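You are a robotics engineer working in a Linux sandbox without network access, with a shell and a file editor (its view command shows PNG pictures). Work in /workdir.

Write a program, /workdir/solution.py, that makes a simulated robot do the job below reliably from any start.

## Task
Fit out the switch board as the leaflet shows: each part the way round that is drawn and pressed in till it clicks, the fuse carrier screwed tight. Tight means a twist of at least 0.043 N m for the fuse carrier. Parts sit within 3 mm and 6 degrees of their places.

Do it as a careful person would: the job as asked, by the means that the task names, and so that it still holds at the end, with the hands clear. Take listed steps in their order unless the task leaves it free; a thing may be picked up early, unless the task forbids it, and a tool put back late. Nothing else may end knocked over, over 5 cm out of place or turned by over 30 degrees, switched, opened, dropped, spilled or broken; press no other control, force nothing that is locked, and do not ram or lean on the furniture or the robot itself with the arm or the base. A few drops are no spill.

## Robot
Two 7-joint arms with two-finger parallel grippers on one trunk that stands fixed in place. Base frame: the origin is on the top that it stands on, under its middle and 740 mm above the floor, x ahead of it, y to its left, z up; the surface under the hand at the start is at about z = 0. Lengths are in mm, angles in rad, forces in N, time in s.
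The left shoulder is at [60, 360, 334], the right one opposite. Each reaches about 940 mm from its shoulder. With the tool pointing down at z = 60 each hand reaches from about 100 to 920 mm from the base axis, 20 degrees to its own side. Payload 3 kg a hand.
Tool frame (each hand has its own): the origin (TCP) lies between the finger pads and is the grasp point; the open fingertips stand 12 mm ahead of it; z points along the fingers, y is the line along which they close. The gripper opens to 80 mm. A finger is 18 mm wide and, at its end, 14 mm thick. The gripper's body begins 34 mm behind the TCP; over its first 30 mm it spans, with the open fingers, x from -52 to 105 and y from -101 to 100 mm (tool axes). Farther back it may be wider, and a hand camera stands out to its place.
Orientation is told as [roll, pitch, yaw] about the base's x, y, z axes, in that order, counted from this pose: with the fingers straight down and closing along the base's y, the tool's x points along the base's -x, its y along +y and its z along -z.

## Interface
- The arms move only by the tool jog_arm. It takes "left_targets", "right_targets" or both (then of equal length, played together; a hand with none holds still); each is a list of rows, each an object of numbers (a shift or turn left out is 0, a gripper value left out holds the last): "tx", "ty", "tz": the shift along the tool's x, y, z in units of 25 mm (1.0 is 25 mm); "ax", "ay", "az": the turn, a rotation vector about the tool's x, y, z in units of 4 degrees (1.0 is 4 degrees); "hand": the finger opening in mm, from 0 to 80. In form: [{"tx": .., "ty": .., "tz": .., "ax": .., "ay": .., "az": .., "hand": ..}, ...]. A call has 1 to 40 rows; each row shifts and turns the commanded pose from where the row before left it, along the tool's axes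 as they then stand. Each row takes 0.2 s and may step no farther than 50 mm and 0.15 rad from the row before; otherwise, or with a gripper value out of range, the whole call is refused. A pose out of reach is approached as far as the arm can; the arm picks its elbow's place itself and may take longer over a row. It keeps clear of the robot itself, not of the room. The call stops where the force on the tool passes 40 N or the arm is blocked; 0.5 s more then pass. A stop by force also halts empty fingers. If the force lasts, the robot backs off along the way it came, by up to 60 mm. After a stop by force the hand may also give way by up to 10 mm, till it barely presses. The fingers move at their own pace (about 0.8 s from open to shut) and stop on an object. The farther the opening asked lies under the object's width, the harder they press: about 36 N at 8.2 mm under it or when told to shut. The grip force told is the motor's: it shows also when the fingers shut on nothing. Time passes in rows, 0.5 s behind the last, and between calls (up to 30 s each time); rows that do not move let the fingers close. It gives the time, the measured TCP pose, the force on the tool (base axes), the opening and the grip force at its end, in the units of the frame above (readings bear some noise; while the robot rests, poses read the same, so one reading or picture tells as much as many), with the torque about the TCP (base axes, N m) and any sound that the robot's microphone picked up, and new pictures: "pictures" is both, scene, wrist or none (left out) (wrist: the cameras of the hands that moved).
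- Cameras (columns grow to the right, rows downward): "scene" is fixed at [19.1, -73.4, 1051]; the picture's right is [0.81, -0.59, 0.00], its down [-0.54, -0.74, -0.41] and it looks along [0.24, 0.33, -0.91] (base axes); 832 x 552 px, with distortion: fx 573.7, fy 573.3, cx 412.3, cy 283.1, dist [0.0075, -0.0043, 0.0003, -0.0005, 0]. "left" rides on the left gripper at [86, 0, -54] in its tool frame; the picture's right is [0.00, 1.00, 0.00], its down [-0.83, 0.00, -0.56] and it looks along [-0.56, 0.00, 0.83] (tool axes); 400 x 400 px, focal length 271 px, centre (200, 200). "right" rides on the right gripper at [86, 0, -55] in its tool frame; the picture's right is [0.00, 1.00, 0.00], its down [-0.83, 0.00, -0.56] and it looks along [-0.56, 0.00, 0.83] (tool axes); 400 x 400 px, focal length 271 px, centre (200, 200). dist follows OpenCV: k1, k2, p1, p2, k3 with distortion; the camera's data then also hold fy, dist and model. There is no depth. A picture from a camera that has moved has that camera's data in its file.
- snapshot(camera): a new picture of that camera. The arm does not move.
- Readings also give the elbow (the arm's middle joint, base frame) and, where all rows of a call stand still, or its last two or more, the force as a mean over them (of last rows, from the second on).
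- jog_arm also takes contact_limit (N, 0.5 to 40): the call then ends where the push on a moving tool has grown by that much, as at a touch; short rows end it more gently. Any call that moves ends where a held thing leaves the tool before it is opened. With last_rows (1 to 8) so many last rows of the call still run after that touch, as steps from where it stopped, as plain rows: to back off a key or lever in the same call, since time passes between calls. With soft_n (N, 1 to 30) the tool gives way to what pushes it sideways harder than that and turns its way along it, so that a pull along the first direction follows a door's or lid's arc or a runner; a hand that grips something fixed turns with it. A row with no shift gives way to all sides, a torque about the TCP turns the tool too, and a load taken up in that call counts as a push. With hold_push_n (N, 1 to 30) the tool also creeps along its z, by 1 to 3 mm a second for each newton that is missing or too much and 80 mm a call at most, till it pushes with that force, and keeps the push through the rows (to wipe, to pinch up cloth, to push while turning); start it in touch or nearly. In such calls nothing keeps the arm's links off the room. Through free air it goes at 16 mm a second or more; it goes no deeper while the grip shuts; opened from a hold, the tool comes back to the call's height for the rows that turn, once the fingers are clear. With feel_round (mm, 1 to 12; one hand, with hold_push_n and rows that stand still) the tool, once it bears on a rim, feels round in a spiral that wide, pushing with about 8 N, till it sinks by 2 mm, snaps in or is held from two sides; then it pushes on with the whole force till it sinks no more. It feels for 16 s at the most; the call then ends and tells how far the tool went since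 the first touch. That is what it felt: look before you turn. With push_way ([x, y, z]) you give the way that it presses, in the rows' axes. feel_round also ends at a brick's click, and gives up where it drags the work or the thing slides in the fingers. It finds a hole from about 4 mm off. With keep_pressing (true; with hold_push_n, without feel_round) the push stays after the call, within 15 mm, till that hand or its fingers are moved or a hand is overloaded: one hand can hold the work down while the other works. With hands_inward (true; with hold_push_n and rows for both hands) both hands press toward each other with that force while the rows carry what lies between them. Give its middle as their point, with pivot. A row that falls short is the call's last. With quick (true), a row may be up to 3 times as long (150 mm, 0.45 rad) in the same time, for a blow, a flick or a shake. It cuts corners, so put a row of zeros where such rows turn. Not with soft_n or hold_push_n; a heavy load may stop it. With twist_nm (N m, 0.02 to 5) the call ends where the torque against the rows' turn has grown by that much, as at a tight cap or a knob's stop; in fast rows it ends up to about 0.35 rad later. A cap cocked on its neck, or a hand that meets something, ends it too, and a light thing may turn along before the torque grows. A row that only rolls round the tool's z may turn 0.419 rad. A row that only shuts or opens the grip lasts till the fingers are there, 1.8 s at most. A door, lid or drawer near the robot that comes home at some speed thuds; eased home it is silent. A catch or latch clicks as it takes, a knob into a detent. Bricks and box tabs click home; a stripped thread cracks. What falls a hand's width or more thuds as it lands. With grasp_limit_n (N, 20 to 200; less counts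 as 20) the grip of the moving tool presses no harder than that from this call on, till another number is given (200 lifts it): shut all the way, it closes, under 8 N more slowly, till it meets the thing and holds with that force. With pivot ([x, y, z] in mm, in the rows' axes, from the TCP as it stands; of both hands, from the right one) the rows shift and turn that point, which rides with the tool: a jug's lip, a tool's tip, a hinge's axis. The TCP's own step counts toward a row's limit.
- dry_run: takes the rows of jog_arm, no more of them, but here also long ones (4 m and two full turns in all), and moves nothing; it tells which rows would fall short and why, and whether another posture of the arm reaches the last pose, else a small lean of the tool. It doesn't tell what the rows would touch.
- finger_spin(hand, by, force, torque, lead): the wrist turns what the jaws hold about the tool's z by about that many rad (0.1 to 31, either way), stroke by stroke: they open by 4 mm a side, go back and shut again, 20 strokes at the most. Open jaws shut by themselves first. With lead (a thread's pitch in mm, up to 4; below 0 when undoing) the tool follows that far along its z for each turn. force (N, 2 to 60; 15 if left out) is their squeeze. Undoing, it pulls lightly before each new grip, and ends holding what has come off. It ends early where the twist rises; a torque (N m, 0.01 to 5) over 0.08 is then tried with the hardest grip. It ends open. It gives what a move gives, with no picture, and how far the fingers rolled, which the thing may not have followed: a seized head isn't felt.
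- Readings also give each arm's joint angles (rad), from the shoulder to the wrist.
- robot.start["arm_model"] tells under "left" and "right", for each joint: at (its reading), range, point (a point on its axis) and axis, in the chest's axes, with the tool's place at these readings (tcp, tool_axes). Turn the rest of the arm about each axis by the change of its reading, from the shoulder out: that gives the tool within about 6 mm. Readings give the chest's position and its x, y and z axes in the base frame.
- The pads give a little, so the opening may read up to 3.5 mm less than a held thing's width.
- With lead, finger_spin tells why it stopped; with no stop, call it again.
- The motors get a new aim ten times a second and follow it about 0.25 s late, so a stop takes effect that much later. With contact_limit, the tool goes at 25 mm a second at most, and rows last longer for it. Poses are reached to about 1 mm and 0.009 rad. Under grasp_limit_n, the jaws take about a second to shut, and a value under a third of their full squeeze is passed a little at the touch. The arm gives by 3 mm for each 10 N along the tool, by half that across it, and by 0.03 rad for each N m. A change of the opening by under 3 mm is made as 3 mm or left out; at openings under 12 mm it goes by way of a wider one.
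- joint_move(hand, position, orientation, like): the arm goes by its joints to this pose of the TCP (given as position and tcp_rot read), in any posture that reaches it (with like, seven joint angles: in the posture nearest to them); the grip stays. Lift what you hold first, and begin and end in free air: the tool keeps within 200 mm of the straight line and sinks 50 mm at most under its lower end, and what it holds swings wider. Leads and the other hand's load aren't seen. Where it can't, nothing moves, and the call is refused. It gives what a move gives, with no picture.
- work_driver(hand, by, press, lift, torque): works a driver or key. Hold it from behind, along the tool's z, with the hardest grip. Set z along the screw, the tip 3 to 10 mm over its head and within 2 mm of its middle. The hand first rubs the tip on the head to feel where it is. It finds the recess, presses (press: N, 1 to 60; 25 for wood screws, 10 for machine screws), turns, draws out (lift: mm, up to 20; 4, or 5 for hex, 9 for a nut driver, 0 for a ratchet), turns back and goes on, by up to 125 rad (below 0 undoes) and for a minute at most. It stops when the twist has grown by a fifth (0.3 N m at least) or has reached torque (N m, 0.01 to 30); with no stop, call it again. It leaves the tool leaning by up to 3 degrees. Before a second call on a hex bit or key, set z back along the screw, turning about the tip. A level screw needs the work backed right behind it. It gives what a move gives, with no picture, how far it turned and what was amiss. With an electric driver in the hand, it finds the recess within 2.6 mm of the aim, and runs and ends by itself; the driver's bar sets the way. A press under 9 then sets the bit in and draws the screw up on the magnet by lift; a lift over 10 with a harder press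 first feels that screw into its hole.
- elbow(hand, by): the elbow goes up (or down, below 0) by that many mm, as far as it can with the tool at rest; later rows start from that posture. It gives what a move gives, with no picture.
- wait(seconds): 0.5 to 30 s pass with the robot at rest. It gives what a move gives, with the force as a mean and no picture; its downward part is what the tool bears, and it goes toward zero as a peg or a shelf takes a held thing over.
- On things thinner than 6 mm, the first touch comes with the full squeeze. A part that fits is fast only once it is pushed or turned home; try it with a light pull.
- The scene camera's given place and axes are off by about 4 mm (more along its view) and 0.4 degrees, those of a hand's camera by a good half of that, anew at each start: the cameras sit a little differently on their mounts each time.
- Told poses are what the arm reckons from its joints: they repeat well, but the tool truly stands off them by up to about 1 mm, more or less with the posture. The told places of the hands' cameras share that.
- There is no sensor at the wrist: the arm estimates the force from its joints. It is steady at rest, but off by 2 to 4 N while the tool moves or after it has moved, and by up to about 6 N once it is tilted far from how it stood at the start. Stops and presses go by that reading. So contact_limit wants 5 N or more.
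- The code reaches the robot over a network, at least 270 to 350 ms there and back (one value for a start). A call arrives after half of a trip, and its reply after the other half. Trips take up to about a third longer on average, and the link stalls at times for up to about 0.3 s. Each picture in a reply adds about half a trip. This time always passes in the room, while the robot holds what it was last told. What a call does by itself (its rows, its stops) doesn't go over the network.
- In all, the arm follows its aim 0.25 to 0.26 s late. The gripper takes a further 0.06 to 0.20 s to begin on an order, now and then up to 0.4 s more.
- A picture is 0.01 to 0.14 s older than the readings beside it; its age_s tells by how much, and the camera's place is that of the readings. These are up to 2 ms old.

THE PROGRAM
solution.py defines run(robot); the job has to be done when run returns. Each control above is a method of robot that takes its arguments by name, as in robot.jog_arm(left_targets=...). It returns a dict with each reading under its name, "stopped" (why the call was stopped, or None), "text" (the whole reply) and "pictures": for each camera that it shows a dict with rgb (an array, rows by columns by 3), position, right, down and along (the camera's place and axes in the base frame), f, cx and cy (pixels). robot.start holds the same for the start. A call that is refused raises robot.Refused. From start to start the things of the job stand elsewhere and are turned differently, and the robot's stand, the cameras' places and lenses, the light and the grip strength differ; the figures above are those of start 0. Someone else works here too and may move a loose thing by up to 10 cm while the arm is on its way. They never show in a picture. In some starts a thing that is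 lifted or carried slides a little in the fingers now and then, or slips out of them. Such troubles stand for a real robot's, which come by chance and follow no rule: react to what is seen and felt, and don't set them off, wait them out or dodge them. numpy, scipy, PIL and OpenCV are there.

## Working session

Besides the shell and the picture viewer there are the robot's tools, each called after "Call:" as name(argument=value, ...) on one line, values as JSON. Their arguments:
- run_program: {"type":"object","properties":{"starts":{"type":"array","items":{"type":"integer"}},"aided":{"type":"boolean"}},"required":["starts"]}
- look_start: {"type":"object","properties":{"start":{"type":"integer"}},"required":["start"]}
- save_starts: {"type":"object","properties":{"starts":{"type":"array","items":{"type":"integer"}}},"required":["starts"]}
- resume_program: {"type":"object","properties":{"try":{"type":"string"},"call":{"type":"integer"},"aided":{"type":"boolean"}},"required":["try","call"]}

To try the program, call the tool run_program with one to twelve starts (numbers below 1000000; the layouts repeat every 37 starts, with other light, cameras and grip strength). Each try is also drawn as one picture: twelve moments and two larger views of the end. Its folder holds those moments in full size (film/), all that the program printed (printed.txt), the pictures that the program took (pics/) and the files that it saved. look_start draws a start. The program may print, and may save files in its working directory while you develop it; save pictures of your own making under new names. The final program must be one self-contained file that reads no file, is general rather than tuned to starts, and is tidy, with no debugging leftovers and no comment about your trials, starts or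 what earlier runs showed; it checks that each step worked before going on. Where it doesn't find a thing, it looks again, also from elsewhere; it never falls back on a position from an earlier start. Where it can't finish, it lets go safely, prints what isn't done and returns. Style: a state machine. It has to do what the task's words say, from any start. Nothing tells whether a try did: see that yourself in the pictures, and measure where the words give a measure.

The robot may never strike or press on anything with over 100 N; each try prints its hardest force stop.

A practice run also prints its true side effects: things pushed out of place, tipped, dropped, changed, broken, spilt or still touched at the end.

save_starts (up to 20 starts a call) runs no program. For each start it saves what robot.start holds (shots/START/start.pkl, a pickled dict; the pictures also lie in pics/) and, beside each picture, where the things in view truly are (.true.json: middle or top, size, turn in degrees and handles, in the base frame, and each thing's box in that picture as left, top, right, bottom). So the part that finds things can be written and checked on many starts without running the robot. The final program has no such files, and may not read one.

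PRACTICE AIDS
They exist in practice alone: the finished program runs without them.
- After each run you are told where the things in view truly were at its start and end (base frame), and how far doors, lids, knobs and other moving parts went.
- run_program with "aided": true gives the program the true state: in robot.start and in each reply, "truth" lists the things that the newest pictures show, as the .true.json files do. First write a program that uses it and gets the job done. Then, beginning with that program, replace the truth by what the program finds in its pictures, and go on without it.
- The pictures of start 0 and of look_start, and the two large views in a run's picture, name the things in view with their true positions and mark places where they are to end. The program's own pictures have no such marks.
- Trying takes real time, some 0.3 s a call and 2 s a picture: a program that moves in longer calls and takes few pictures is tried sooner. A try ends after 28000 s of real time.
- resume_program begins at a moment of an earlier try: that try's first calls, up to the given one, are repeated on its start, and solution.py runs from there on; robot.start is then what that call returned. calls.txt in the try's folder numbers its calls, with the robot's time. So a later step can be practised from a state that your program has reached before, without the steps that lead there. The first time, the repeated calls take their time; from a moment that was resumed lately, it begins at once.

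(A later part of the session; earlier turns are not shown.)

```bash
cd /workdir && cat src/40_plan.py
```

```text
# ----------------------------------------------------------------------------
# The leaflet's steps, and the grips that serve them
# ----------------------------------------------------------------------------

class Step:
    """One part and its seat, in the frame of the box."""

    def __init__(self, kind, column=0.0, row=0.0, height=0.0, depth=BODY, turns=1):
        self.kind, self.depth = kind, depth
        self.seats = [shift(column * PITCH, row * ROW, DECK + height) @ turn(Z, 2 * np.pi * k / turns)
                      for k in range(turns)]


STEPS = [Step("grid plate", depth=RIM, turns=2),
         *[Step("white switch", column, 1) for column in (-2.5, -1.5, -0.5, 0.5)],
         Step("fan regulator", 2, 1),
         Step("socket", -2, -1),
         Step("red switch", -0.5, -1),
         Step("pilot lamp", 0.5, -1, turns=2),
         Step("fuse holder", 1.5, -1),
         Step("charging port", 2.5, -1, turns=2),
         Step("fuse carrier", 1.5, -1, height=FLANGE + 1.5, depth=21.5, turns=12),
         Step("knob", 2, 1, height=FLANGE + 1, depth=10.0, turns=12)]


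def board(steps):
    """The shape of the box with the parts of these steps on it."""
    solids = list(SHAPES["back box"].solids)
    for step in steps:
        hidden = -PLATE_THICK if step.kind == "grid plate" else 0
        solids += [(apply(step.seats[0], points), paint) for points, paint in SHAPES[step.kind].solids
                   if points[:, 2].max() > hidden]
    return Shape(solids, spacing=3.0)


class Way(collections.namedtuple("Way", "cost thing hand grip width posture purpose goal spare", defaults=[None] * 7 + [()])):
    """How a thing is to be taken, what is to be done with it next, where it may go and what space it has to spare."""

    def __lt__(self, other):
        return self.cost < other.cost

    def __bool__(self):
        return bool(np.isfinite(self.cost))


NO_WAY = Way(np.inf)
DEAD_END = 30.0
HOVER = 70.0
SPARE = 14.0
CAP, KNOB = 16.0, 27.0
BAR = 2 * ROW - SLOT
TILTS = (0, -8, 8, -16, 16, -24, 24, -31, 33, 43, 53)
MEETINGS = [shift(x, y, z) for z in (130, 180) for x in (420, 380, 340) for y in (0, -70, 90)]


def front_grips(kind):
    """The part's poses in the tool frame with which it can be fitted, and its width there."""
    if kind == "grid plate":
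        return [inv(shift(s * PITCH / 2, 0, -1.5) @ turn(Z, yaw) @ DOWN) for s in (-1, 1) for yaw in (0, np.pi)], BAR
    if kind == "knob":
        return [inv(shift(z=13) @ turn(Z, yaw * DEG) @ DOWN) for yaw in range(0, 360, 30)], KNOB
    if kind == "fuse carrier":
        return [inv(shift(z=18) @ turn(Z, yaw * DEG) @ DOWN) for yaw in range(0, 360, 30)], CAP
    return [inv(shift(z=12.5) @ turn(Z, yaw) @ DOWN) for yaw in (0, np.pi)], FLANGE_LENGTH


def extent(shape, axis):
    return abs(axis) @ (shape.high - shape.low)


def from_above(point, closing, tilt=0.0, tips=2.0):
    """The tool's pose that closes along a level line over a point, with its fingertips at a given height."""
    closing = unit(closing * (1, 1, 0))
    height = tips + FINGERTIP * np.cos(tilt) + 9 * abs(np.sin(tilt))
    return frame(np.cross(closing, -Z), closing, -Z, (*point[:2], height)) @ turn(Y, tilt)


def side_grip(kind, pose):
    """For a part that lies on its side: the grip that leaves its face to the other hand, and its width there."""
    closing = np.cross(Z, pose[:3, 2])
    if kind == "fuse carrier":
        return inv(from_above(apply(pose, (0, 0, -3)), closing)) @ pose, CAP
    across = abs(closing @ pose[:3, 0]) > 0.7
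    width = extent(SHAPES[kind], X) - 3 if across else BODY_LENGTH
    point = apply(pose, (0, 0, -12.5))
    return inv(from_above(point, closing, tips=max(point[2] - 9, 2))) @ pose, width


def taking_grip(kind, side):
    """The front grip with which the other hand takes a part out of a side grip, and its width there."""
    toward = unit(inv(side)[:3, 2] * (1, 1, 0))
    if kind != "fuse carrier":
        toward = np.round(toward)
    grips, width = front_grips(kind)
    grip = inv(frame(toward, np.cross(-Z, toward), -Z, inv(grips[0])[:3, 3]))
    return grip, width if kind == "fuse carrier" else extent(SHAPES[kind], grip[1, :3])


def heading(pose):
    """The bearing of a part's axis if that is about level, else of its x."""
    return np.arctan2(*pose[1::-1, 2 if abs(pose[2, 2]) < 0.5 else 0])


def carrying_grips(thing):
    """(doubt, grip, width) for carrying a thing to another place, the least doubtful first."""
    if thing.kind in ("grid plate", "board"):
        return [(0, grip @ shift(z=-DECK * (thing.kind == "board")), BAR) for grip in front_grips("grid plate")[0]]
    if thing.kind == "back box":
        return [(0, inv(turn(Z, k * np.pi / 2) @ shift((PLATE_SIZE[k % 2] - WALL) / 2, 0, BOX_HEIGHT - 8)
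                        @ turn(Z, yaw * DEG) @ DOWN), WALL) for k in range(4) for yaw in (-90, 90)]
    pose, grips = thing.pose, []
    bulk = apply(pose, thing.shape.bulk)
    for yaw in range(0, 360, 15):
        closing, beside = turn(Z, heading(pose) + yaw * DEG)[:3, :2].T
        span, breadth = apply(pose, thing.shape.corners) @ closing, bulk @ beside
        skew = 0 if yaw % 90 == 0 or thing.kind == "knob" else 2 + abs(np.sin(2 * yaw * DEG))
        for offset, depth, tilt in itertools.product((0, -0.25, 0.25), (18, 11, 7)[:2 + thing.askew], TILTS):
            point = (closing * (span.min() + np.ptp(span) / 2)
                     + beside * (breadth.min() + np.ptp(breadth) * (0.5 + offset)))
            tool = from_above(point, closing, tilt * DEG, max(bulk[:, 2].max() - depth, 2))
            doubt = skew + abs(tilt) / 50 + 2 * abs(offset) + (18 - depth) / 12
            grips.append((doubt, inv(tool) @ pose, 4 * np.ceil(np.ptp(span) / 4)))
    return sorted(grips, key=lambda grip: grip[0])


def wrong_way_up(kind, pose):
    return pose[2, 2] < (0.9 if kind == "knob" else -0.5)


def rests_for(thing):
    """How a thing may be laid down: as it lies or, if it lies the wrong way up, tipped so far that it topples on."""
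    pose = thing.pose
    if thing.kind in BIG_PARTS:
        return [np.eye(4)]
    tipped = [turn(turn(Z, heading(pose) + yaw * DEG)[:3, 0], 70 * DEG) @ pose for yaw in range(0, 360, 90)]
    return [pose] + [rest for rest in tipped if wrong_way_up(thing.kind, pose) and rest[2, 2] > pose[2, 2] + 0.4]


def approach(tool):
    """The short path to a grasp or a seat."""
    return [tool @ shift(z=-HOVER), tool @ shift(z=-HOVER / 3), tool]


class Planner:
    """Weighs which thing is taken next, by which hand and how, and where it goes."""

    def __init__(self, room, hands):
        self.room, self.hands, self.site = room, hands, None

    def grasp_costs(self, hand, thing, poses, grips, width):
        """Costs and postures for taking a thing from poses, or leaving it there; more where the camera can't see it."""
        paths = np.reshape([approach(pose @ inv(grip)) for pose, grip in zip(poses, grips)], (-1, 3, 4, 4))
        costs, postures = hand.reach(paths, hand_balls(min(width + SPARE, OPEN)), ignore=[thing])
        if thing.kind in SMALL_PARTS and len(paths):
            middles = np.array([apply(pose, thing.shape.middle) for pose in poses])
            costs += 0.7 * self.room.base.obstacle().hides(middles[:, None], (paths[:, :2] @ CAMERA)[..., :3, 3]).sum(1)
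        return costs, postures

    def seating(self, hand, step, grip):
        """Cost, posture and seat for fitting a part that is held so."""
        balls = np.vstack([hand_balls(54), load_balls(SHAPES[step.kind], grip)])
        paths = [approach(self.room.base.pose @ seat @ inv(grip)) for seat in step.seats]
        costs, postures = hand.reach(paths, balls, self.room.things)
        costs[1:] += 0.5 * (len(step.seats) == 2 and step.kind != "grid plate")
        return costs.min(), postures[costs.argmin()], step.seats[costs.argmin()]

    def meeting(self, giver, kind, side, taking):
        """Cost, postures and the part's pose for a handover, both hands leaning to their own sides."""
        lean = turn(Z, -giver.side * np.pi / 2) @ DOWN @ turn(Y, -45 * DEG) @ side
        poses = [place @ lean for place in MEETINGS]
        given, giving = giver.reach([[pose @ inv(side), pose @ inv(side) @ shift(z=-HOVER)] for pose in poses],
                                    hand_balls(OPEN), wanted=25)
        taken, taking = giver.partner.reach([approach(pose @ inv(taking)) for pose in poses], hand_balls(OPEN), wanted=25)
        costs = given + taken + [pose[2, 3] / 200 + sum(
            thing.obstacle().distance(pose[:3, 3] * (1, 1, 0) + 30 * Z) < 50
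            for thing in self.room.things if thing.kind in BIG_PARTS) for pose in poses]
        best = costs.argmin()
        return costs[best], giving[best], taking[best], poses[best]

    def direct(self, step, thing, poses):
        """For each pose of a part, the best way to its seat."""
        best = [NO_WAY] * len(poses)
        if wrong_way_up(thing.kind, poses[0]) or thing.askew and thing.kind in SMALL_PARTS:
            return best
        for hand in self.hands:
            if poses[0][2, 2] > 0.9:
                (grips, width), purpose = front_grips(thing.kind), State.INSERT
                ways = [(grip, self.seating(hand, step, grip)[0]) for grip in grips]
            else:
                (grip, width), purpose = side_grip(thing.kind, poses[0]), State.HAND_OVER
                taking, _ = taking_grip(thing.kind, grip)
                ways = [(grip, min(self.seating(hand.partner, step, taking)[0], 4.0)
                         + (4 if abs(taking[1, 1]) < 0.9 and thing.kind != "fuse carrier" else 0))]
            for grip, later in ways:
                if np.isfinite(later):
                    costs, postures = self.grasp_costs(hand, thing, poses, [grip] * len(poses), width)
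                    best = [min(old, Way(cost + later, thing, hand, grip, width, posture, purpose))
                            for old, cost, posture in zip(best, costs, postures)]
        return best

    def pickups(self, thing, rest=None):
        """The best ways to lift a thing from where it lies, if asked so that it can be laid down another way."""
        ways, grips, balls = [], carrying_grips(thing), hand_balls(OPEN)
        if rest is not None and thing.kind in SMALL_PARTS:
            tools = rested(thing.shape, rest, (0, 0)) @ inv([grip for _, grip, _ in grips])
            grips = list(itertools.compress(grips, clearance(placed(tools, balls), balls[:, 3], []) > 0))
        for start in range(0, len(grips), 130):
            if ways and min(ways).cost < grips[start][0] + 0.6:
                break
            some = sorted(grips[start:start + 130], key=lambda grip: grip[2])
            for width, group in itertools.groupby(some, key=lambda grip: grip[2]):
                doubts, alike, _ = zip(*group)
                for hand in self.hands:
                    costs, postures = self.grasp_costs(hand, thing, [thing.pose] * len(alike), alike, width)
                    ways += [Way(cost, thing, hand, grip, width, posture, State.SET_DOWN)
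                             for cost, grip, posture in zip(costs + doubts, alike, postures) if np.isfinite(cost)]
        return sorted(ways)[:6]

    def free_poses(self, thing, rest, obstacles):
        """Poses on the bench with the most room round them, those between the arms first."""
        cell = 10
        xs, ys = np.arange(100, 620, cell), np.arange(-340, self.room.edge, cell)
        points = np.stack(np.broadcast_arrays(xs[:, None], ys, 10.0), -1)
        room = np.float32(np.min([obstacle.distance(points) for obstacle in obstacles], 0))
        points = points[(points[..., 0] > 190) & (points[..., 0] < 520)]
        poses = []
        for yaw in range(0, 360, 45 if thing.kind in BIG_PARTS else 30):
            pose = rested(thing.shape, turn(Z, yaw * DEG) @ rest, (0, 0))
            outline = points[:, None] + apply(pose, load_balls(thing.shape, np.eye(4))[:, :3])
            free = sample(room, (outline[..., 1::-1] - (ys[0], xs[0])) / cell).min(1) - 14
            merit = np.where(free > 4, np.minimum(free, 60) - 0.08 * norm(points - (370, 40, 10)), -np.inf)
            for _ in range(6):
                if np.isfinite(merit.max()):
                    place = points[merit.argmax()]
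                    poses.append(shift(*place[:2]) @ pose)
                    merit[norm(points - place) < 60] = -np.inf
        return poses

    def plate_costs(self):
        """For each hand, how awkward it is to take the plate: where it lies, or where the other hand can put it."""
        plate = next((thing for thing in self.room.things if thing.kind == "grid plate"), None)
        if plate is None:
            return np.zeros(len(self.hands))
        grips = front_grips(plate.kind)[0]
        poses = np.repeat([plate.pose, *self.free_poses(plate, plate.pose, self.room.obstacles([plate]))], len(grips), 0)
        costs = np.array([self.grasp_costs(hand, plate, poses, itertools.cycle(grips), BAR)[0] for hand in self.hands])
        costs = costs.reshape(len(self.hands), -1, len(grips)).min(2)
        return np.minimum(np.minimum(costs[:, 0], 1 + costs.max(0).min()), 8) / 2

    def board_costs(self, poses):
        """How awkward the seats are to reach and the carrier to turn, with the box at each of these poses."""
        poses = np.array(poses)
        balls, spin = hand_balls(CAP + 8), np.array(STEPS[-2].seats) @ inv(front_grips("fuse carrier")[0][0])
        free = clearance(placed(poses[:, None] @ spin, balls), balls[:, 3], self.room.leaflets).min(1)
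        worst = np.where(free > 8, 0.0, np.inf)
        for step in self.room.steps:
            grips, left = front_grips(step.kind)[0][:4], np.isfinite(worst)
            paths = [approach(raised(pose, 5) @ step.seats[0] @ inv(grip)) for pose in poses[left] for grip in grips]
            costs = np.array([hand.reach(paths, hand_balls(54), self.room.things)[0] for hand in self.hands])
            if step.kind == "grid plate":
                costs += self.plate_costs()[:, None]
            worst[left] = np.maximum(worst[left], costs.min(0).reshape(-1, len(grips)).min(1))
        return worst

    def loose_parts(self):
        return [thing for thing in self.room.things if thing.kind in SMALL_PARTS and thing.kind != "fuse stand"]

    def in_the_way(self, pose):
        """The loose parts that lie where the box would stand at this pose."""
        site = Obstacle.between(SHAPES["back box"].low, SHAPES["back box"].high, pose=pose)
        return [part for part in self.loose_parts() if site.distance(part.obstacle().corners()).min() < 8]

    def destinations(self, thing, rest, spare):
        """Poses at which a thing may be left, and what each costs from there on."""
        room = self.room
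        poses = self.free_poses(thing, rest, room.obstacles([thing]) + list(spare))
        if thing is room.base:
            if thing in room.things:
                poses += self.free_poses(thing, rest, room.obstacles([thing] + self.loose_parts()) + list(spare))
            elif not self.in_the_way(self.site):
                poses.append(self.site)
            return poses, self.board_costs(poses) + [0.7 * len(self.in_the_way(pose)) for pose in poses] if poses else []
        if wrong_way_up(thing.kind, rest) or thing.askew:
            return poses, np.full(len(poses), 14 - 10 * max(rest[2, 2], -0.95) * wrong_way_up(thing.kind, rest))
        step = next(step for step in room.steps if step.kind == thing.kind)
        return poses, np.minimum([way.cost for way in self.direct(step, thing, poses)], DEAD_END) if poses else []

    def detour(self, thing, spare=()):
        """The best way to carry a thing to a better place, or to turn it over."""
        ways = [NO_WAY]
        for rest in rests_for(thing):
            starts = self.pickups(thing, rest)
            poses, later = self.destinations(thing, rest, spare) if starts else ([], [])
            for way in starts if poses else []:
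                costs = self.grasp_costs(way.hand, thing, poses, [way.grip] * len(poses), way.width)[0] + later
                ways.append(way._replace(cost=way.cost + 1 + costs.min(), goal=poses[costs.argmin()], spare=spare))
        return min(ways)

    def rescue(self):
        """The way to lay a thing on the bench that has fallen on something else; the plate is fitted from there."""
        return min([self.detour(thing) for thing in self.room.things if thing.askew and thing.kind != "grid plate"],
                   default=NO_WAY)

    def move_board(self):
        """The way to carry the board to a better place, or first a part that lies there."""
        way = self.detour(self.room.base)
        if not way:
            return self.make_room(self.room.base)
        self.site, spare = way.goal, [Obstacle.between((-100, -90, 0), (100, 90, 60), 10, way.goal)]
        return min([self.detour(part, spare) for part in self.in_the_way(way.goal)], default=way)

    def make_room(self, thing):
        """The way to carry off a neighbour that keeps the hands from a thing, the culprit first if there is one."""
        room, spare = self.room, [Obstacle(shift(*thing.middle), (0, 0, 0), 150)]
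        fixed = [thing] + [other for other in room.things if other.kind == "fuse stand"] + [room.base] * (room.done > 1)
        distances = {other: thing.obstacle().distance(other.obstacle().corners()).min() + 200 * (other is room.base)
                     for other in room.things if other not in fixed and other.obstacle().distance(thing.middle) < 190}
        near = sorted(distances, key=distances.get)
        for other in itertools.chain((other for other in near if self.frees(thing, [other])), near):
            way = self.detour(other, spare)
            if way:
                self.site = way.goal
                return way
        return NO_WAY

    def frees(self, thing, others, base=None):
        """Whether a thing can be lifted well once others are gone, if given with another shape on the box."""
        things, shape = self.room.things, self.room.base.shape
        self.room.things, self.room.base.shape = [each for each in things if each not in others], base or shape
        ways = self.pickups(thing)
        self.room.things, self.room.base.shape = things, shape
        return bool(ways) and ways[0].cost < (4 if base is None else 3)

    def preparation(self):
        """While the board is bare: the way to move it if it stands badly, or a part that it would shut in."""
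        room, finished = self.room, board(STEPS[:-2])
        if self.board_costs([room.base.pose])[0] > 3:
            return self.move_board()
        loose = [thing for thing in room.things if thing is not room.base and thing.kind != "fuse stand"]
        for thing in self.loose_parts():
            if room.base.obstacle().distance(thing.middle) < 170 and not self.frees(thing, loose, finished):
                way = self.detour(thing)
                way = way if way.cost < 7 else self.make_room(thing) or way
                if way:
                    return way
        return NO_WAY

    def next_way(self, parts):
        """The best way to bring one of these parts nearer to its seat."""
        way = min(self.direct(self.room.steps[0], thing, [thing.pose])[0] for thing in parts)
        if way.cost > 3.5:
            way = min(way, *[self.detour(thing) for thing in parts])
        return way if way.cost < DEAD_END else min(self.make_room(thing) for thing in parts) or way

    def viewpoint(self, place, side):
        """Cost, hand, posture and pose for a free look at a place, if possible from a given side."""
        poses = np.array([shift(*place) @ turn(Z, yaw * DEG) @ DOWN @ turn(Y, tilt * DEG) @ shift(z=-distance)
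                          for distance in (190, 240) for tilt in (0, -20) for yaw in range(0, 360, 30)])
        eyes = (poses @ CAMERA)[:, :3, 3]
        extra = norm(eyes - place) / 95
        extra += [5 * any(screen.hides(place[None], eye)[0] for screen in self.room.screens()
                          if screen.distance(place) > 0) for eye in eyes]
        extra -= 3 * unit(eyes - place) @ side
        options = []
        for hand in self.hands:
            costs, postures = hand.reach(poses[:, None], hand.balls(), wanted=25)
            hindered = hand.load.kind in BIG_PARTS if hand.load else hand.partner.load is not None
            costs += extra + 0.3 * abs(postures - hand.joints).max(1) + (0, 20 if hand.load else 10)[hindered]
            options.append((costs.min(), hand, postures[costs.argmin()], poses[costs.argmin()]))
        return min(options, key=lambda option: option[0])
```

```bash
cd /workdir && cat src/50_job.py
```

```text
# ----------------------------------------------------------------------------
# The job
# ----------------------------------------------------------------------------

State = enum.Enum("State", "RISE SURVEY CHOOSE FETCH HAND_OVER SET_DOWN INSERT PRESS SCREW VERIFY "
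                           "RECOVER LOOK_AROUND FINISH END")

TOURS = {"right": [(360, -230, 0), (360, 0, 0), (240, -10, 180), (330, -200, 180)],
         "left": [(360, 210, 0), (360, 440, 0), (360, 670, 0), (330, 700, 180), (370, 480, 180), (350, 240, 180),
                  (240, 130, 180)]}
PUSH = 29.0
IN_SEAT = (1, 1, 2, 0.01, 0.01, 0.01)
PATIENCE, CHORES = 14, 14


class Job:
    """The state machine. Each state is a method that gives the next state."""

    def __init__(self, robot):
        readings = dict(robot.start)
        chest = frame(*readings["chest axes"], readings["chest position"])
        arms = {name: Kinematics(readings["arm_model"][name], chest) for name in TOURS}
        self.room = Room([arm.shoulder for arm in arms.values()], readings["pictures"]["scene"]["position"])
        self.hands = [Hand(name, arm, robot, readings, self.room) for name, arm in arms.items()]
        for hand, partner in zip(self.hands, self.hands[::-1]):
            hand.partner = partner
        self.planner = Planner(self.room, self.hands)
        self.way = self.seat = self.purpose = self.worker = self.setback = self.rest = self.place = None
        self.setbacks = self.chores = self.surveys = 0
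        self.put_in = self.caught = self.looked = False
        self.pushes, self.turned = 0, 0.0

    def work(self):
        state = State.RISE
        while state is not State.END:
            try:
                state = getattr(self, state.name.lower())()
            except Exception as error:
                print(f"{state.name}: {error}")
                self.setbacks += 1
                self.setback = error if isinstance(error, Setback) else Setback(error)
                state = State.END if state is State.FINISH else State.RECOVER

    @property
    def step(self):
        return self.room.steps[0]

    @property
    def holder(self):
        return next((hand for hand in self.hands if hand.load is not None), None)

    @property
    def held(self):
        return [hand.load for hand in self.hands if hand.load is not None]

    def go(self, hand, posture, pose):
        """Takes a hand to a pose, with the other arm out of its way."""
        self.worker = hand
        hand.partner.park()
        hand.travel(posture, pose)

    # Finding things

    def rise(self):
        for hand in self.hands:
            hand.slide(raised(hand.pose, 100), 40)
        return State.SURVEY

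    def survey(self):
        views = []
        for hand in self.hands:
            own = []
            for x, y, heading in TOURS[hand.name]:
                poses = np.array([shift(x + dx, y, 245 + dz) @ turn(Z, (heading + 50 * self.surveys + yaw) * DEG) @ DOWN
                                  for dx, dz in ((0, 0), (-40, 0), (40, 0), (0, 50)) for yaw in (0, -25, 25)])
                costs, postures = hand.reach(poses[:, None], hand.balls(), wanted=20)
                best = (costs + np.arange(len(poses)) / 4).argmin()
                own += self.look_from(costs[best], hand, postures[best], poses[best])
            if hand.bench is None:
                calibrate(hand, own)
            views += own
        self.room.find_big_parts(views, self.held)
        if not self.surveys:
            self.room.chart_furniture(views)
        others = self.room.find_small_parts(views, self.held)
        if not self.surveys:
            self.room.clutter = others
        self.surveys += 1
        return State.CHOOSE

    def look_around(self):
        views, place = [], self.place * (1, 1, 0)
        for yaw in (0, 120, 240):
            side = turn(Z, (yaw + 50 * self.setbacks) * DEG)[:3, 0]
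            views += self.look_from(*self.planner.viewpoint(place, side))
        if views:
            self.room.find_big_parts(views, self.held, place)
            self.room.find_small_parts(views, self.held, place)
        self.looked = True
        return State.CHOOSE

    def look_from(self, cost, hand, posture, pose):
        """The picture from a pose, in a list that is empty if there is no way there."""
        try:
            if np.isfinite(cost):
                self.go(hand, posture, pose)
                return [hand.behind_load(hand.look())]
        except Setback as setback:
            if setback.place is not None:
                raise
        return []

    # Deciding

    def choose(self):
        room = self.room
        if not room.steps:
            return State.FINISH
        if room.base is None:
            raise Missing("the back box is not in sight")
        if self.holder:
            return self.purpose
        if self.put_in:
            return State.VERIFY
        parts = [thing for thing in room.things if thing.kind == self.step.kind]
        if not parts:
            raise Missing(f"no {self.step.kind} is in sight")
        early = room.done < 2 and self.chores < CHORES - 5
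        self.way = self.planner.rescue() or early and self.planner.preparation() or self.planner.next_way(parts)
        if not self.way or self.chores > CHORES:
            raise Setback(f"neither hand can bring the {self.step.kind} to its seat", parts[0].middle)
        return State.FETCH

    # Handling

    def fetch(self):
        _, thing, hand, grip, width, posture, purpose, _, _ = self.way
        kind, planned = thing.kind, thing.pose @ inv(grip)
        self.go(hand, posture, approach(planned)[0])
        hand.set_fingers(min(width + SPARE, OPEN))
        hand.snags.append(posture)
        for distance in (HOVER / 3, 0.0):
            view = self.room.past_screens(hand.look(), thing)
            hidden = thing.kind in SMALL_PARTS and view.shows(apply(thing.pose, thing.shape.bulk)).mean() < 0.3
            if not (hidden or thing.follow([view], 0.42 if distance else 0.3) or self.looked and not distance):
                raise Setback(f"the {kind} is not where it was", thing.middle)
            facing = thing.pose[2, 2] > 0.9 and thing.pose[:3, 2] @ unit(view.eye - thing.middle) > 0.6
            if facing and not hidden and not thing.askew:
                self.room.read_face(thing, view)
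            goal = thing.pose @ inv(grip)
            if thing.kind != kind or gap(goal, planned) > 6 or norm(twist(goal, planned)[3:]) > 0.15:
                hand.snags.pop()
                hand.slide(approach(planned)[0])
                return State.CHOOSE
            hand.ease(goal @ shift(z=-distance), f"the {kind}")
        hand.close_on(thing, width, width / 2 if purpose is State.SET_DOWN else 4.0)
        hand.snags.pop()
        self.room.things.remove(thing)
        self.rest, self.purpose, self.looked = rests_for(thing)[0] if self.way.goal is None else self.way.goal, purpose, False
        thing.askew = kind in SMALL_PARTS and (thing.askew or abs(self.rest[2, 2] - thing.pose[2, 2]) > 0.2)
        hand.slide(approach(goal)[0])
        hand.check_load()
        return State.CHOOSE

    def hand_over(self):
        giver, taker, thing = self.holder, self.holder.partner, self.holder.load
        taking, width = taking_grip(thing.kind, giver.grip)
        cost, giving, posture, pose = self.planner.meeting(giver, thing.kind, giver.grip, taking)
        if not np.isfinite(cost):
            self.purpose = State.SET_DOWN
            raise Setback("the hands have no room to meet")
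        self.go(giver, giving, pose @ inv(giver.grip))
        giver.measure_grip(giver.look())
        thing.pose = giver.pose @ giver.grip
        self.worker = taker
        taker.set_fingers(min(width + 18, OPEN))
        taker.travel(posture, approach(thing.pose @ inv(taking))[0])
        for distance in (HOVER / 3, 0.0):
            giver.check_load()
            thing.pose, _ = fit(thing.shape, thing.pose, [taker.look()], (2, 1, 2, 0.01, 0.06, 0.01), giver.pose,
                                backdrop=None)
            taker.ease(thing.pose @ inv(taking) @ shift(z=-distance), f"the {thing.kind}")
        taker.close_on(thing, width)
        giver.let_go(22)
        giver.withdraw(HOVER)
        taker.check_load()
        taker.measure_grip(taker.look())
        self.rest = np.eye(4)
        fits = abs(taker.grip[1, 1]) > 0.9 or thing.kind == "fuse carrier"
        self.purpose = State.INSERT if fits and thing.kind == self.step.kind else State.SET_DOWN
        return State.CHOOSE

    def set_down(self):
        hand, thing = self.holder, self.holder.load
        poses, later = self.planner.destinations(thing, self.rest, self.way.spare)
        costs, postures = self.planner.grasp_costs(hand, thing, poses, [hand.grip] * len(poses), hand.opening)
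        if not np.isfinite(costs + later).any():
            self.way = self.way._replace(spare=())
            raise Setback(f"there is no room to set the {thing.kind} down")
        best = (costs + later).argmin()
        self.go(hand, postures[best], approach(poses[best] @ inv(hand.grip))[0])
        goal = poses[best] @ inv(hand.grip)
        if thing.kind in SMALL_PARTS and hand.measure_grip(hand.look()):
            goal = raised(goal, -apply(goal @ hand.grip, thing.shape.corners)[:, 2].min())
        hand.feel_to(goal @ shift(z=-3), 4.0)
        hand.check_load()
        doubt = 18 if thing.askew else 6
        if gap(hand.pose, goal) > doubt + 3:
            raise Setback(f"something lies where the {thing.kind} was to go", poses[best][:3, 3])
        hand.lower(doubt)
        hand.let_go()
        thing.pose = rested(thing.shape, poses[best], thing.middle)
        hand.withdraw(HOVER)
        self.chores += 1
        if thing.askew:
            self.room.fallen.add(thing.kind)
            self.place = thing.middle
            return State.LOOK_AROUND
        self.room.things.append(thing)
        return State.CHOOSE

    # Fitting

    def aim(self, height):
        """The tool's pose that holds the part this high over its seat."""
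        return self.room.base.pose @ self.seat @ shift(z=height) @ inv(self.worker.grip)

    def height(self):
        return twist(self.aim(0) @ self.worker.grip, self.worker.pose @ self.worker.grip)[2]

    def insert(self):
        hand, step, base = self.holder, self.step, self.room.base
        cost, posture, self.seat = self.planner.seating(hand, step, hand.grip)
        if not np.isfinite(cost):
            return State.SET_DOWN
        self.worker = hand
        planned = self.aim(HOVER)
        self.go(hand, posture, planned)
        hand.snags.append(posture)
        for height in (step.depth + 15, step.depth + 2):
            view = hand.look()
            if not hand.measure_grip(view):
                self.purpose = State.SET_DOWN
                raise Setback(f"the {step.kind} sits badly in the fingers")
            hidden = step.kind == "grid plate" and (self.looked or gap(view.tool, planned) > 20)
            if not (hidden or base.follow([hand.behind_load(view)], 0.35 if self.looked else 0.5)):
                raise Setback("the board is not where it was", base.middle)
            if hand.load.kind != step.kind or norm(twist(self.aim(HOVER), planned)[3:]) > 0.5:
                self.purpose = State.INSERT if hand.load.kind == step.kind else State.SET_DOWN
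                hand.snags.pop()
                hand.slide(planned)
                return State.CHOOSE
            hand.ease(self.aim(height), "the seat")
        hand.snags.pop()
        hand.settle(self.aim(height))
        hand.sounds = ""
        self.enter(hand, step)
        if step.kind != "fuse carrier":
            hand.press(PUSH)
            print("   pressed", twist(hand.pose, self.aim(0)), hand.sounds)
        part = hand.let_go(8)
        self.put_in, self.pushes, self.turned = True, 0, 0.0
        if step.kind == "fuse carrier":
            return State.SCREW
        if step.kind == "grid plate":
            base.kind, base.shape, self.seat = "board", board([step]), step.seats[0]
            base.pose = rested(base.shape, turn(Z, np.arctan2(part.pose[1, 0], part.pose[0, 0])), part.middle)
        hand.withdraw(HOVER)
        self.caught = hand.snapped
        return State.VERIFY

    def enter(self, hand, step):
        """Lowers the part into its seat, feeling round for the opening if it stands on the rim."""
        entered = 5.0 if step.kind == "fuse carrier" else step.depth - 4.5
        hand.slide(self.aim(0), 3.0, contact_limit=TOUCH + 1)
        print("   entered", twist(hand.pose, self.aim(0)))
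        if self.height() > entered:
            hand.press(10, steps=int((self.height() - entered) / 3) + 3)
            print("   nudged", twist(hand.pose, self.aim(0)))
        if self.height() > entered:
            hand.jog([{}] * 3, hold_push_n=10.0, feel_round=3.5)
            print("   felt", twist(hand.pose, self.aim(0)))
        hand.check_load()
        if self.height() > entered:
            hand.withdraw(HOVER - self.height())
            raise Setback(f"the {step.kind} did not enter its seat", None if self.room.done else self.room.base.middle)

    def press(self):
        """Pushes a part home with the fingertips."""
        hand, kind = self.worker, self.step.kind
        top = SHAPES[kind].bulk[:, 2].max() if kind in SMALL_PARTS else 0.0
        aside = -12.0 if "switch" in kind else 0.0
        goal = hand.upright(apply(self.room.base.pose @ self.seat, (0, aside, top + FINGERTIP)))
        hand.set_fingers(14 if kind == "fan regulator" else 0)
        hand.ease(raised(goal, self.step.depth + 4), f"the {kind}")
        hand.sounds = ""
        hand.slide(raised(goal, -3), 3.0, contact_limit=TOUCH)
        hand.press(PUSH + 3)
        print("   pressed again", hand.pose[2, 3] - goal[2, 3], hand.sounds)
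        self.pushes, flush = self.pushes + 1, hand.pose[2, 3] < goal[2, 3] + 1
        hand.withdraw(HOVER)
        self.caught = hand.snapped or flush and self.pushes > 2
        return State.VERIFY

    def screw(self):
        """Turns the carrier down its thread till it meets the twist twice running."""
        hand = self.worker
        hand.set_fingers(CAP + 9)
        hand.ease(hand.upright(apply(self.room.base.pose @ self.seat, (0, 0, 18))), "the fuse carrier")
        rises = 0
        for _ in range(5):
            angle, risen = hand.spin(7.0)
            print("   spun", angle, risen, hand.pose[2, 3])
            self.turned, rises = self.turned + angle, rises + 1 if risen else 0
            if rises == 2 or not angle + risen:
                break
        self.caught = rises == 2 and self.turned > np.pi
        if rises and not self.caught:
            hand.spin(-self.turned - 1)
            self.turned = 0.0
        hand.set_fingers(CAP + 12)
        hand.withdraw(HOVER)
        return State.VERIFY

    def hover(self):
        """Brings an empty hand over the seat, unless one is there."""
        above = raised(self.room.base.pose @ self.seat, HOVER)
        if gap(self.worker.pose @ shift(z=FINGERTIP), above) > 30:
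            options = [(hand, grip, *self.planner.seating(hand, self.step, grip))
                       for hand in self.hands for grip in front_grips(self.step.kind)[0]]
            hand, grip, cost, posture, seat = min(options, key=lambda option: option[2])
            if not np.isfinite(cost):
                raise Setback(f"neither hand reaches the {self.step.kind} in its seat")
            self.go(hand, posture, raised(self.room.base.pose @ seat, HOVER) @ inv(grip))
        return self.worker

    def verify(self):
        """A part is fitted once it has clicked or is tight, and a picture shows it in its seat."""
        room, kind, hand = self.room, self.step.kind, self.hover()
        view = hand.look()
        if not room.base.follow([view], 0.45):
            raise Setback("the board is not where it was", room.base.middle)
        seat = room.base.pose @ self.seat
        pose, support = best_fit(SHAPES[kind], [raised(seat, height) for height in (0, 4, 8)], [view], IN_SEAT, seat,
                                 backdrop=None)
        print("   seen", support, twist(seat, pose), self.caught)
        if support < (0.2 if self.caught else 0.4):
            self.put_in = False
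            raise Setback(f"the {kind} is not in its seat", seat[:3, 3])
        if not self.caught:
            self.setbacks += 1
            return State.FINISH if self.setbacks > PATIENCE else State.SCREW if kind == "fuse carrier" else State.PRESS
        if kind == "grid plate":
            room.base.pose = arrow_way(seat, [view]) @ shift(z=-DECK)
        room.done += 1
        room.base.shape = board(STEPS[:room.done])
        self.put_in = self.caught = False
        self.setbacks = self.chores = 0
        return State.CHOOSE

    # Trouble

    def recover(self):
        if self.setbacks > PATIENCE:
            return State.FINISH
        hand = self.worker
        if hand is not None:
            _, free, lowest = hand.headroom(hand.joints[None])
            if free[0] < 10 or lowest[0] < 45:
                hand.withdraw(50)
        if isinstance(self.setback, Missing) or self.setbacks % 5 == 0 and not self.holder:
            return State.SURVEY
        self.place = self.setback.place
        return State.CHOOSE if self.place is None else State.LOOK_AROUND

    def finish(self):
        for step in self.room.steps:
            print(f"Not done: the {step.kind} is not fitted.")
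        if self.holder:
            hand = self.holder
            try:
                self.set_down()
            except Setback:
                hand.lower(hand.pose[2, 3])
                hand.set_fingers(min(hand.opening + 10, OPEN))
                hand.load = None
                hand.withdraw(HOVER)
        for hand in self.hands:
            hand.park()
        return State.END


def run(robot):
    Job(robot).work()
```

```bash
cd /workdir && cat src/35_motion.py
```

```text
def clearance(centres, radii, obstacles, floor=0.0):
    """The least free space round each set of balls."""
    free = centres[..., 2] - radii - floor
    low, high = centres.reshape(-1, 3).min(0), centres.reshape(-1, 3).max(0)
    for obstacle in obstacles:
        if obstacle.distance((low + high) / 2) < norm(high - low) / 2 + radii.max() + 40:
            free = np.minimum(free, obstacle.distance(centres) - radii)
    return free.min(-1)


def ball_clearance(centres, radii, others, other_radii):
    squares = ((centres ** 2).sum(-1)[..., None] + (others ** 2).sum(-1)[..., None, :]
               - 2 * centres @ others.swapaxes(-1, -2))
    return (np.sqrt(np.maximum(squares, 0)) - radii[:, None] - other_radii).min((-1, -2))


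def placed(poses, balls):
    return balls[:, :3] @ poses[..., :3, :3].swapaxes(-1, -2) + poses[..., None, :3, 3]


# ----------------------------------------------------------------------------
# Moving a hand
# ----------------------------------------------------------------------------

class Setback(Exception):
    """A step did not work; the state machine looks again, round a place if one is given, and plans anew."""

    def __init__(self, message, place=None):
        super().__init__(message)
        self.place = place


class Missing(Setback):
    """A part is nowhere to be seen; the whole bench is searched again."""


TOUCH = 7.0
TWIST, LEAD = 0.06, 1.0
IN_FINGERS = (3, 0.4, 3, 0.01, 0.12, 0.01)


def rows_for(step, stride):
    """The rows of jog_arm that make a straight shift and an even turn."""
    count = min(int(max(norm(step[:3]) / stride, norm(step[3:]) / 0.1)) + 1, 40)
    shifts = Rotation.from_rotvec(-np.outer(np.arange(count), step[3:]) / count).apply(step[:3] / count)
    return [dict(zip(("tx", "ty", "tz", "ax", "ay", "az"), np.r_[s / 25, step[3:] / count / (4 * DEG)].tolist()))
            for s in shifts]


class Hand:
    """One arm with its gripper and camera."""

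    OWN_BALLS = 5

    def __init__(self, name, arm, robot, readings, room):
        self.name, self.arm, self.robot, self.readings, self.room = name, arm, robot, readings, room
        self.side = np.sign(arm.shoulder[1])
        self.partner = None
        self.mount, self.bench = np.eye(4), None
        self.load, self.grip, self.width = None, None, 0.0
        self.sounds, self.snags, self.chance = "", [], np.random.default_rng(0)
        self.parked = self.home(55 * DEG, 330, 450, 0.4) if self.side > 0 else self.home(-12 * DEG, 310, 450)

    def home(self, bearing, radius, height, shoulder=None):
        """An easy posture with the fingers down, if asked with the first joint near a given angle."""
        pose = shift(*self.arm.shoulder[:2], height) @ turn(Z, bearing) @ shift(radius) @ DOWN
        postures = self.arm.postures(pose[None])[0]
        costs = self.arm.strain(postures)
        return postures[np.nanargmin(costs if shoulder is None else costs + 2 * abs(postures[:, 0] - shoulder))]

    def reading(self, key):
        return np.array(self.readings[f"{self.name}_{key}"], float)

    @property
    def pose(self):
        pose = shift(*self.reading("position"))
        pose[:3, :3] = Rotation.from_euler("xyz", self.reading("tcp_rot")).as_matrix()
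        return pose @ DOWN

    @property
    def joints(self):
        return self.reading("joint angles")

    @property
    def opening(self):
        return float(self.reading("gripper_width"))

    def balls(self):
        balls = hand_balls(self.opening)
        return balls if self.load is None else np.vstack([balls, load_balls(self.load.shape, self.grip)])

    def call(self, control, **arguments):
        reply = getattr(self.robot, control)(**arguments)
        self.readings.update(reply)
        self.sounds += str(reply.get("heard", ""))
        return reply

    # Planning

    def body_clearance(self, joints, balls, obstacles, partner_joints):
        """Free space round the arm's links, and between this arm, its own shoulder and the other arm."""
        arm, other, own = self.arm, self.partner.arm, self.OWN_BALLS
        links = arm.balls(joints)
        hand = placed(arm.tool_poses(joints), balls)
        other_hand = np.array([(0, y, -60, 50) for y in (-65, 0, 65)] + [(75, 0, -62, 38), (0, 0, -150, 65), (0, 0, 0, 35)])
        others = np.vstack([other.balls(partner_joints[None])[0],
                            placed(other.tool_poses(partner_joints[None])[0], other_hand)])
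        other_radii = np.r_[other.ball_radius, other_hand[:, 3]]
        return np.min([clearance(links[:, own:], arm.ball_radius[own:], obstacles),
                       ball_clearance(hand, balls[:, 3], links[:, :own], arm.ball_radius[:own]) - 8,
                       ball_clearance(np.hstack([links, hand]), np.r_[arm.ball_radius, balls[:, 3]],
                                      others, other_radii) - 18], 0)

    def reach(self, paths, balls, ignore=(), wanted=8.0):
        """Cost and first posture for each short path of tool poses; inf where it can't be done."""
        paths, obstacles = np.asarray(paths), self.room.obstacles(ignore)
        costs, postures = np.full(len(paths), np.inf), np.zeros((len(paths), 7))
        if not len(paths):
            return costs, postures
        free = clearance(placed(paths, balls), balls[:, 3], obstacles, floor=-wanted).min(1)
        free[(placed(paths, balls)[..., 2] - balls[:, 3]).min((1, 2)) < 0] = -1
        chosen = np.flatnonzero(free > 0)
        if not len(chosen):
            return costs, postures
        every = self.arm.postures(paths[chosen, 0])
        strain = self.arm.strain(every) + sum(3.0 * (abs(every - snag).max(-1) < 0.35) for snag in self.snags)
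        family = (3 * np.arange(4)[:, None] + np.sign(np.round(self.arm.SWINGS / 0.7))).ravel()
        best = np.array([np.where(family == f, strain, np.inf).argmin(1) for f in np.unique(family)]).T
        row, column = np.nonzero(np.isfinite(np.take_along_axis(strain, best, 1)))
        path, first, cost = chosen[row], every[row, best[row, column]], strain[row, best[row, column]]
        joints = first
        for k in range(paths.shape[1]):
            if k and len(path):
                joints = self.arm.follow(joints, paths[path, k])
                cost = np.maximum(cost, self.arm.strain(joints))
            path, first, joints, cost = (a[np.isfinite(cost)] for a in (path, first, joints, cost))
            if len(path) and k in (0, paths.shape[1] - 1):
                spare = self.body_clearance(joints, balls, obstacles, self.partner.parked)
                cost = cost + np.where(spare > 0, np.maximum(0, 1 - spare / 25) / 2, np.inf)
        cost = cost + 2 * np.maximum(0, 1 - free[path] / wanted) + 0.08 * abs(first - self.joints).max(1)
        for i in np.argsort(-cost):
            costs[path[i]], postures[path[i]] = cost[i], first[i]
        return costs, postures

    def headroom(self, joints):
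        """For rows of joint angles: the tool's places, the free space round the arm and the hand's height."""
        poses, balls = self.arm.tool_poses(joints), self.balls()
        obstacles = self.room.obstacles() + [Obstacle(sheet.pose, sheet.half, 15) for sheet in self.room.leaflets]
        centres = placed(poses, balls)
        free = np.minimum(clearance(centres, balls[:, 3], obstacles),
                          self.body_clearance(joints, balls, obstacles, self.partner.joints))
        return poses[:, :3, 3], free, (centres[..., 2] - balls[:, 3]).min(1)

    def leg_is_free(self, start, end):
        """Whether a straight move in joint space keeps clear, high and near the straight line."""
        share = np.linspace(0, 1, int(abs(end - start).max() / 0.06) + 3)[:, None]
        places, free, lowest = self.headroom(start + (end - start) * share)
        covered = share[:, 0] * abs(end - start).max()
        needed = np.minimum(min(free[0], 8.0) - 3 + 40 * covered, min(free[-1], 8.0) - 3 + 40 * covered[::-1])
        line = places[0] + (places[-1] - places[0]) * share
        return ((free >= np.minimum(needed, 24)).all() and lowest.min() > min(lowest[0], lowest[-1], 75) - 8
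                and norm(places - line).max() < 150 and places[:, 2].min() > min(places[0, 2], places[-1, 2]) - 35)

    def waypoints(self, joints):
        """Postures above, behind and outside this one, by which a way may lead."""
        pose = self.arm.tool_poses(joints[None])[0]
        outward = pose[:3, 3] - self.arm.shoulder
        bearing = np.arctan2(outward[1], outward[0])
        level = shift(*(np.clip(norm(outward[:2]), 380, 480) * unit(outward[:2]) - outward[:2]))
        poses = np.array([raised(pose, 70), raised(pose @ shift(z=-90), 70), raised(level @ pose, 60),
                          raised(level @ pose, 190)])
        every = self.arm.postures(poses)
        cost = self.arm.strain(every) + np.nan_to_num(norm(every - joints))
        points = [q[c.argmin()] for q, c in zip(every, cost) if np.isfinite(c.min())]
        wrist = np.clip(joints[6], self.arm.low[6] + 0.2, self.arm.high[6] - 0.2)
        homes = [np.r_[self.home(bearing, 400, height)[:6], wrist] for height in (220, 340)]
        return points + homes + [self.between(points[-1], homes[-1])] * bool(points)

    def between(self, start, end):
        """The posture midway between two, with the tool brought midway between their poses."""
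        poses, middle = self.arm.tool_poses(np.array([start, end])), (start + end) / 2
        joints = self.arm.follow(middle[None], moved(poses[0], twist(*poses) / 2)[None])
        return joints[0] if np.isfinite(self.arm.strain(joints)[0]) else middle

    def in_the_open(self, joints):
        places, free, lowest = self.headroom(joints)
        pointing_down = self.arm.tool_poses(joints)[:, 2, 2] < -0.4
        return (free > 22) & (lowest > 72) & (abs(places[:, 0] - 300) < 240) & (places[:, 2] < 560) & pointing_down

    def explore(self, start, goal, stops):
        """The postures of a way that is found by growing a tree from either end; none if the trees don't meet."""
        trees = [[[start]], [[goal]]]
        for attempt in range(900):
            own, other = trees[attempt % 2], trees[1 - attempt % 2]
            aim = self.chance.choice([*stops, *[other[-1][-1]] * 4]) + self.chance.normal(0, 0.4, 7)
            trail = min(own, key=lambda trail: norm(trail[-1] - aim))
            steps = unit(unit(aim - trail[-1]) + self.chance.normal(0, 0.25, (12, 7))) * 0.55
            joints = np.clip(trail[-1] + steps, self.arm.low + 0.07, self.arm.high - 0.07)
            joints = joints[self.in_the_open(joints)]
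            if len(joints) and self.leg_is_free(trail[-1], joints[0]):
                own.append(trail + [joints[0]])
                link = min(other, key=lambda trail: norm(trail[-1] - joints[0]))
                if self.leg_is_free(joints[0], link[-1]):
                    return own[-1][1:] + link[1:]
        return []

    def shortest_way(self, nodes):
        """The postures that lead from the first node to the second, or None."""
        trails, done = [(0.0, [0])], set()
        while trails:
            trails.sort(key=lambda trail: -trail[0] - abs(nodes[trail[1][-1]] - nodes[1]).max())
            length, trail = trails.pop()
            last = trail[-1]
            if last in done or (last and not self.leg_is_free(nodes[trail[-2]], nodes[last])):
                continue
            if last == 1:
                return [nodes[i] for i in trail[1:]]
            done.add(last)
            trails += [(length + 0.4 + abs(node - nodes[last]).max(), trail + [i])
                       for i, node in enumerate(nodes) if i not in done]
        return None

    def route(self, goal):
        start = self.joints
        if self.leg_is_free(start, goal):
            return [goal]
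        stops = np.array([self.between(start, goal), self.home(0, 400, 380), *self.waypoints(start), *self.waypoints(goal)])
        stops = list(stops[self.in_the_open(stops)])
        way = (self.shortest_way([start, goal, *stops])
               or self.shortest_way([start, goal, *self.explore(start, goal, stops)]))
        if not way:
            raise Setback(f"the {self.name} arm has no free way")
        return way

    # Moving

    def travel(self, goal, pose=None):
        """Goes through free air to a posture, whose tool pose may be given exactly."""
        self.snags.append(goal)
        for joints in self.route(goal):
            self.swing(joints, pose if joints is goal else None)
        self.snags.pop()

    def swing(self, joints, pose=None, halvings=2):
        """One straight leg in joint space, in shorter pieces if the robot refuses it whole."""
        aim = self.arm.tool_poses(joints[None])[0] if pose is None else pose
        angles = Rotation.from_matrix((aim @ DOWN)[:3, :3]).as_euler("xyz")
        try:
            reply = self.call("joint_move", hand=self.name, position=aim[:3, 3].tolist(), orientation=angles.tolist(),
                              like=joints.tolist())
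        except self.robot.Refused as refusal:
            if not halvings:
                self.relax()
                raise Setback(f"the {self.name} arm refused a move: {refusal}")
            self.swing((self.joints + joints) / 2, None, halvings - 1)
            return self.swing(joints, pose, halvings - 1)
        self.check_load()
        if reply["stopped"]:
            raise Setback(f"the {self.name} arm was stopped: {reply['stopped']}", self.pose[:3, 3])

    def relax(self):
        """Brings the joints away from their ends."""
        joints = np.clip(self.joints, self.arm.low + 0.08, self.arm.high - 0.08)
        if abs(joints - self.joints).max() > 0.05:
            self.slide(self.arm.tool_poses(joints[None])[0], contact_limit=TOUCH)

    def park(self):
        if abs(self.parked - self.joints).max() > 0.2:
            self.travel(self.parked)

    def jog(self, rows, **options):
        return self.call("jog_arm", **{f"{self.name}_targets": rows}, **options)

    def slide(self, goal, stride=15.0, **options):
        """A short straight move; tells whether it got there."""
        self.jog(rows_for(twist(self.pose, goal), stride), **options)
        return gap(self.pose, goal) < 3.5

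    def feel_to(self, goal, stride):
        """Moves till the hand is there or has been stopped twice by a touch; tells whether it got there."""
        return any(self.slide(goal, stride, contact_limit=TOUCH) for _ in range(2))

    def ease(self, goal, toward):
        """A short straight move that must touch nothing."""
        arrived = self.feel_to(goal, 5.0)
        self.check_load()
        if not arrived:
            raise Setback(f"the {self.name} hand touched something on its way to {toward}", goal[:3, 3])

    def settle(self, goal):
        """Takes up what a move has left over."""
        for _ in range(2):
            if gap(self.pose, goal) > 0.7:
                self.slide(goal)

    def lower(self, most):
        """Sinks till the load stands on something."""
        self.slide(raised(self.pose, -most), max(1.5, most / 30), contact_limit=5)

    def upright(self, point):
        """The pose at a point with the fingers straight down, turned as they are now."""
        closing = unit(self.pose[:3, 1] * (1, 1, 0))
        return frame(np.cross(closing, -Z), closing, -Z, point)

    def withdraw(self, distance):
        self.slide(self.pose @ shift(z=-distance))

    def press(self, limit, steps=16):
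        """Pushes along the fingers, step by step, till something snaps in or the limit is reached, and eases off."""
        aim, force = self.pose, np.zeros(3)
        for _ in range(steps):
            if self.snapped or -force[2] > limit or norm(force) > 34:
                break
            step = np.r_[np.clip(0.1 * force[:2], -0.6, 0.6), 3.0 if -force[2] < 15 else 1.5, 0, 0, 0]
            stopped = self.jog(rows_for(step, 5.0))["stopped"]
            aim, force = self.pose if stopped else moved(aim, step), self.reading("force") @ self.pose[:3, :3]
        self.jog(rows_for(twist(aim, self.pose), 5.0))

    def spin(self, angle):
        """Screws what lies between the fingers; tells how far it went and whether the twist rose to its measure."""
        reply = self.call("finger_spin", hand=self.name, by=angle, force=15.0, torque=TWIST,
                          lead=float(np.sign(angle)) * LEAD)
        return abs(reply["fingers rolled"]), "twist" in str(reply["stopped"])

    @property
    def snapped(self):
        return "snap" in self.sounds or "click" in self.sounds

    def set_fingers(self, opening, **options):
        if abs(opening - self.opening) > 1:
            self.jog([{"hand": float(opening)}], **options)

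    # Holding

    def close_on(self, thing, width, slack=4.0):
        """Shuts the fingers and takes the thing as the load if they stop at its width."""
        self.set_fingers(0)
        if not -slack < self.opening - width < 2.5:
            found = self.opening
            self.set_fingers(min(max(found, width) + 10, OPEN))
            raise Setback(f"the fingers met {found:.0f} mm where the {thing.kind} has {width:.0f}", thing.middle)
        self.load, self.grip, self.width = thing, inv(self.pose) @ thing.pose, self.opening
        span = apply(self.grip, thing.shape.corners)[:, 1]
        self.grip[1, 3] -= (span.min() + span.max()) / 2 * (thing.kind not in ("back box", "board"))

    def check_load(self):
        if self.load is not None and self.opening < self.width - 8:
            thing, self.load = self.load, None
            self.room.fallen.add(thing.kind)
            raise Setback(f"the {thing.kind} slipped out of the fingers", self.pose[:3, 3])

    def let_go(self, spare=10.0):
        self.set_fingers(min(self.opening + spare, OPEN))
        thing, self.load = self.load, None
        thing.pose = self.pose @ self.grip
        return thing

    # Looking

    def look(self):
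        return View(self, self.robot.snapshot(camera=self.name)["pictures"][self.name]).behind_fingers()

    def measure_grip(self, view):
        """Finds how the load has shifted in the fingers and, if its face is in sight, which way round it is."""
        load = self.load

        def fitted(x, z, tilt):
            guess = view.tool @ shift(x, 0, z) @ turn(Y, tilt * DEG) @ self.grip
            return fit(load.shape, guess, [view], IN_FINGERS, view.tool, backdrop=None)

        pose, support = fitted(0, 0, 0)
        if support < 0.55:
            slips = itertools.product((0, -4, 4), (0, -5, 5, 10), (0, -8, 8, -17, 17))
            pose, support = max((fitted(*slip) for slip in slips),
                                key=lambda result: result[1] - 0.3 * norm(twist(result[0], pose)[3:]))
        if support < 0.35:
            return False
        load.pose = pose
        if self.grip[2, 2] < -0.7:
            self.room.read_face(load, view)
        self.grip = inv(view.tool) @ load.pose
        return True

    def behind_load(self, view):
        if self.load is None:
            return view
        return view.behind(*[apply(view.tool @ self.grip, points) for points, _ in self.load.shape.solids])
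```

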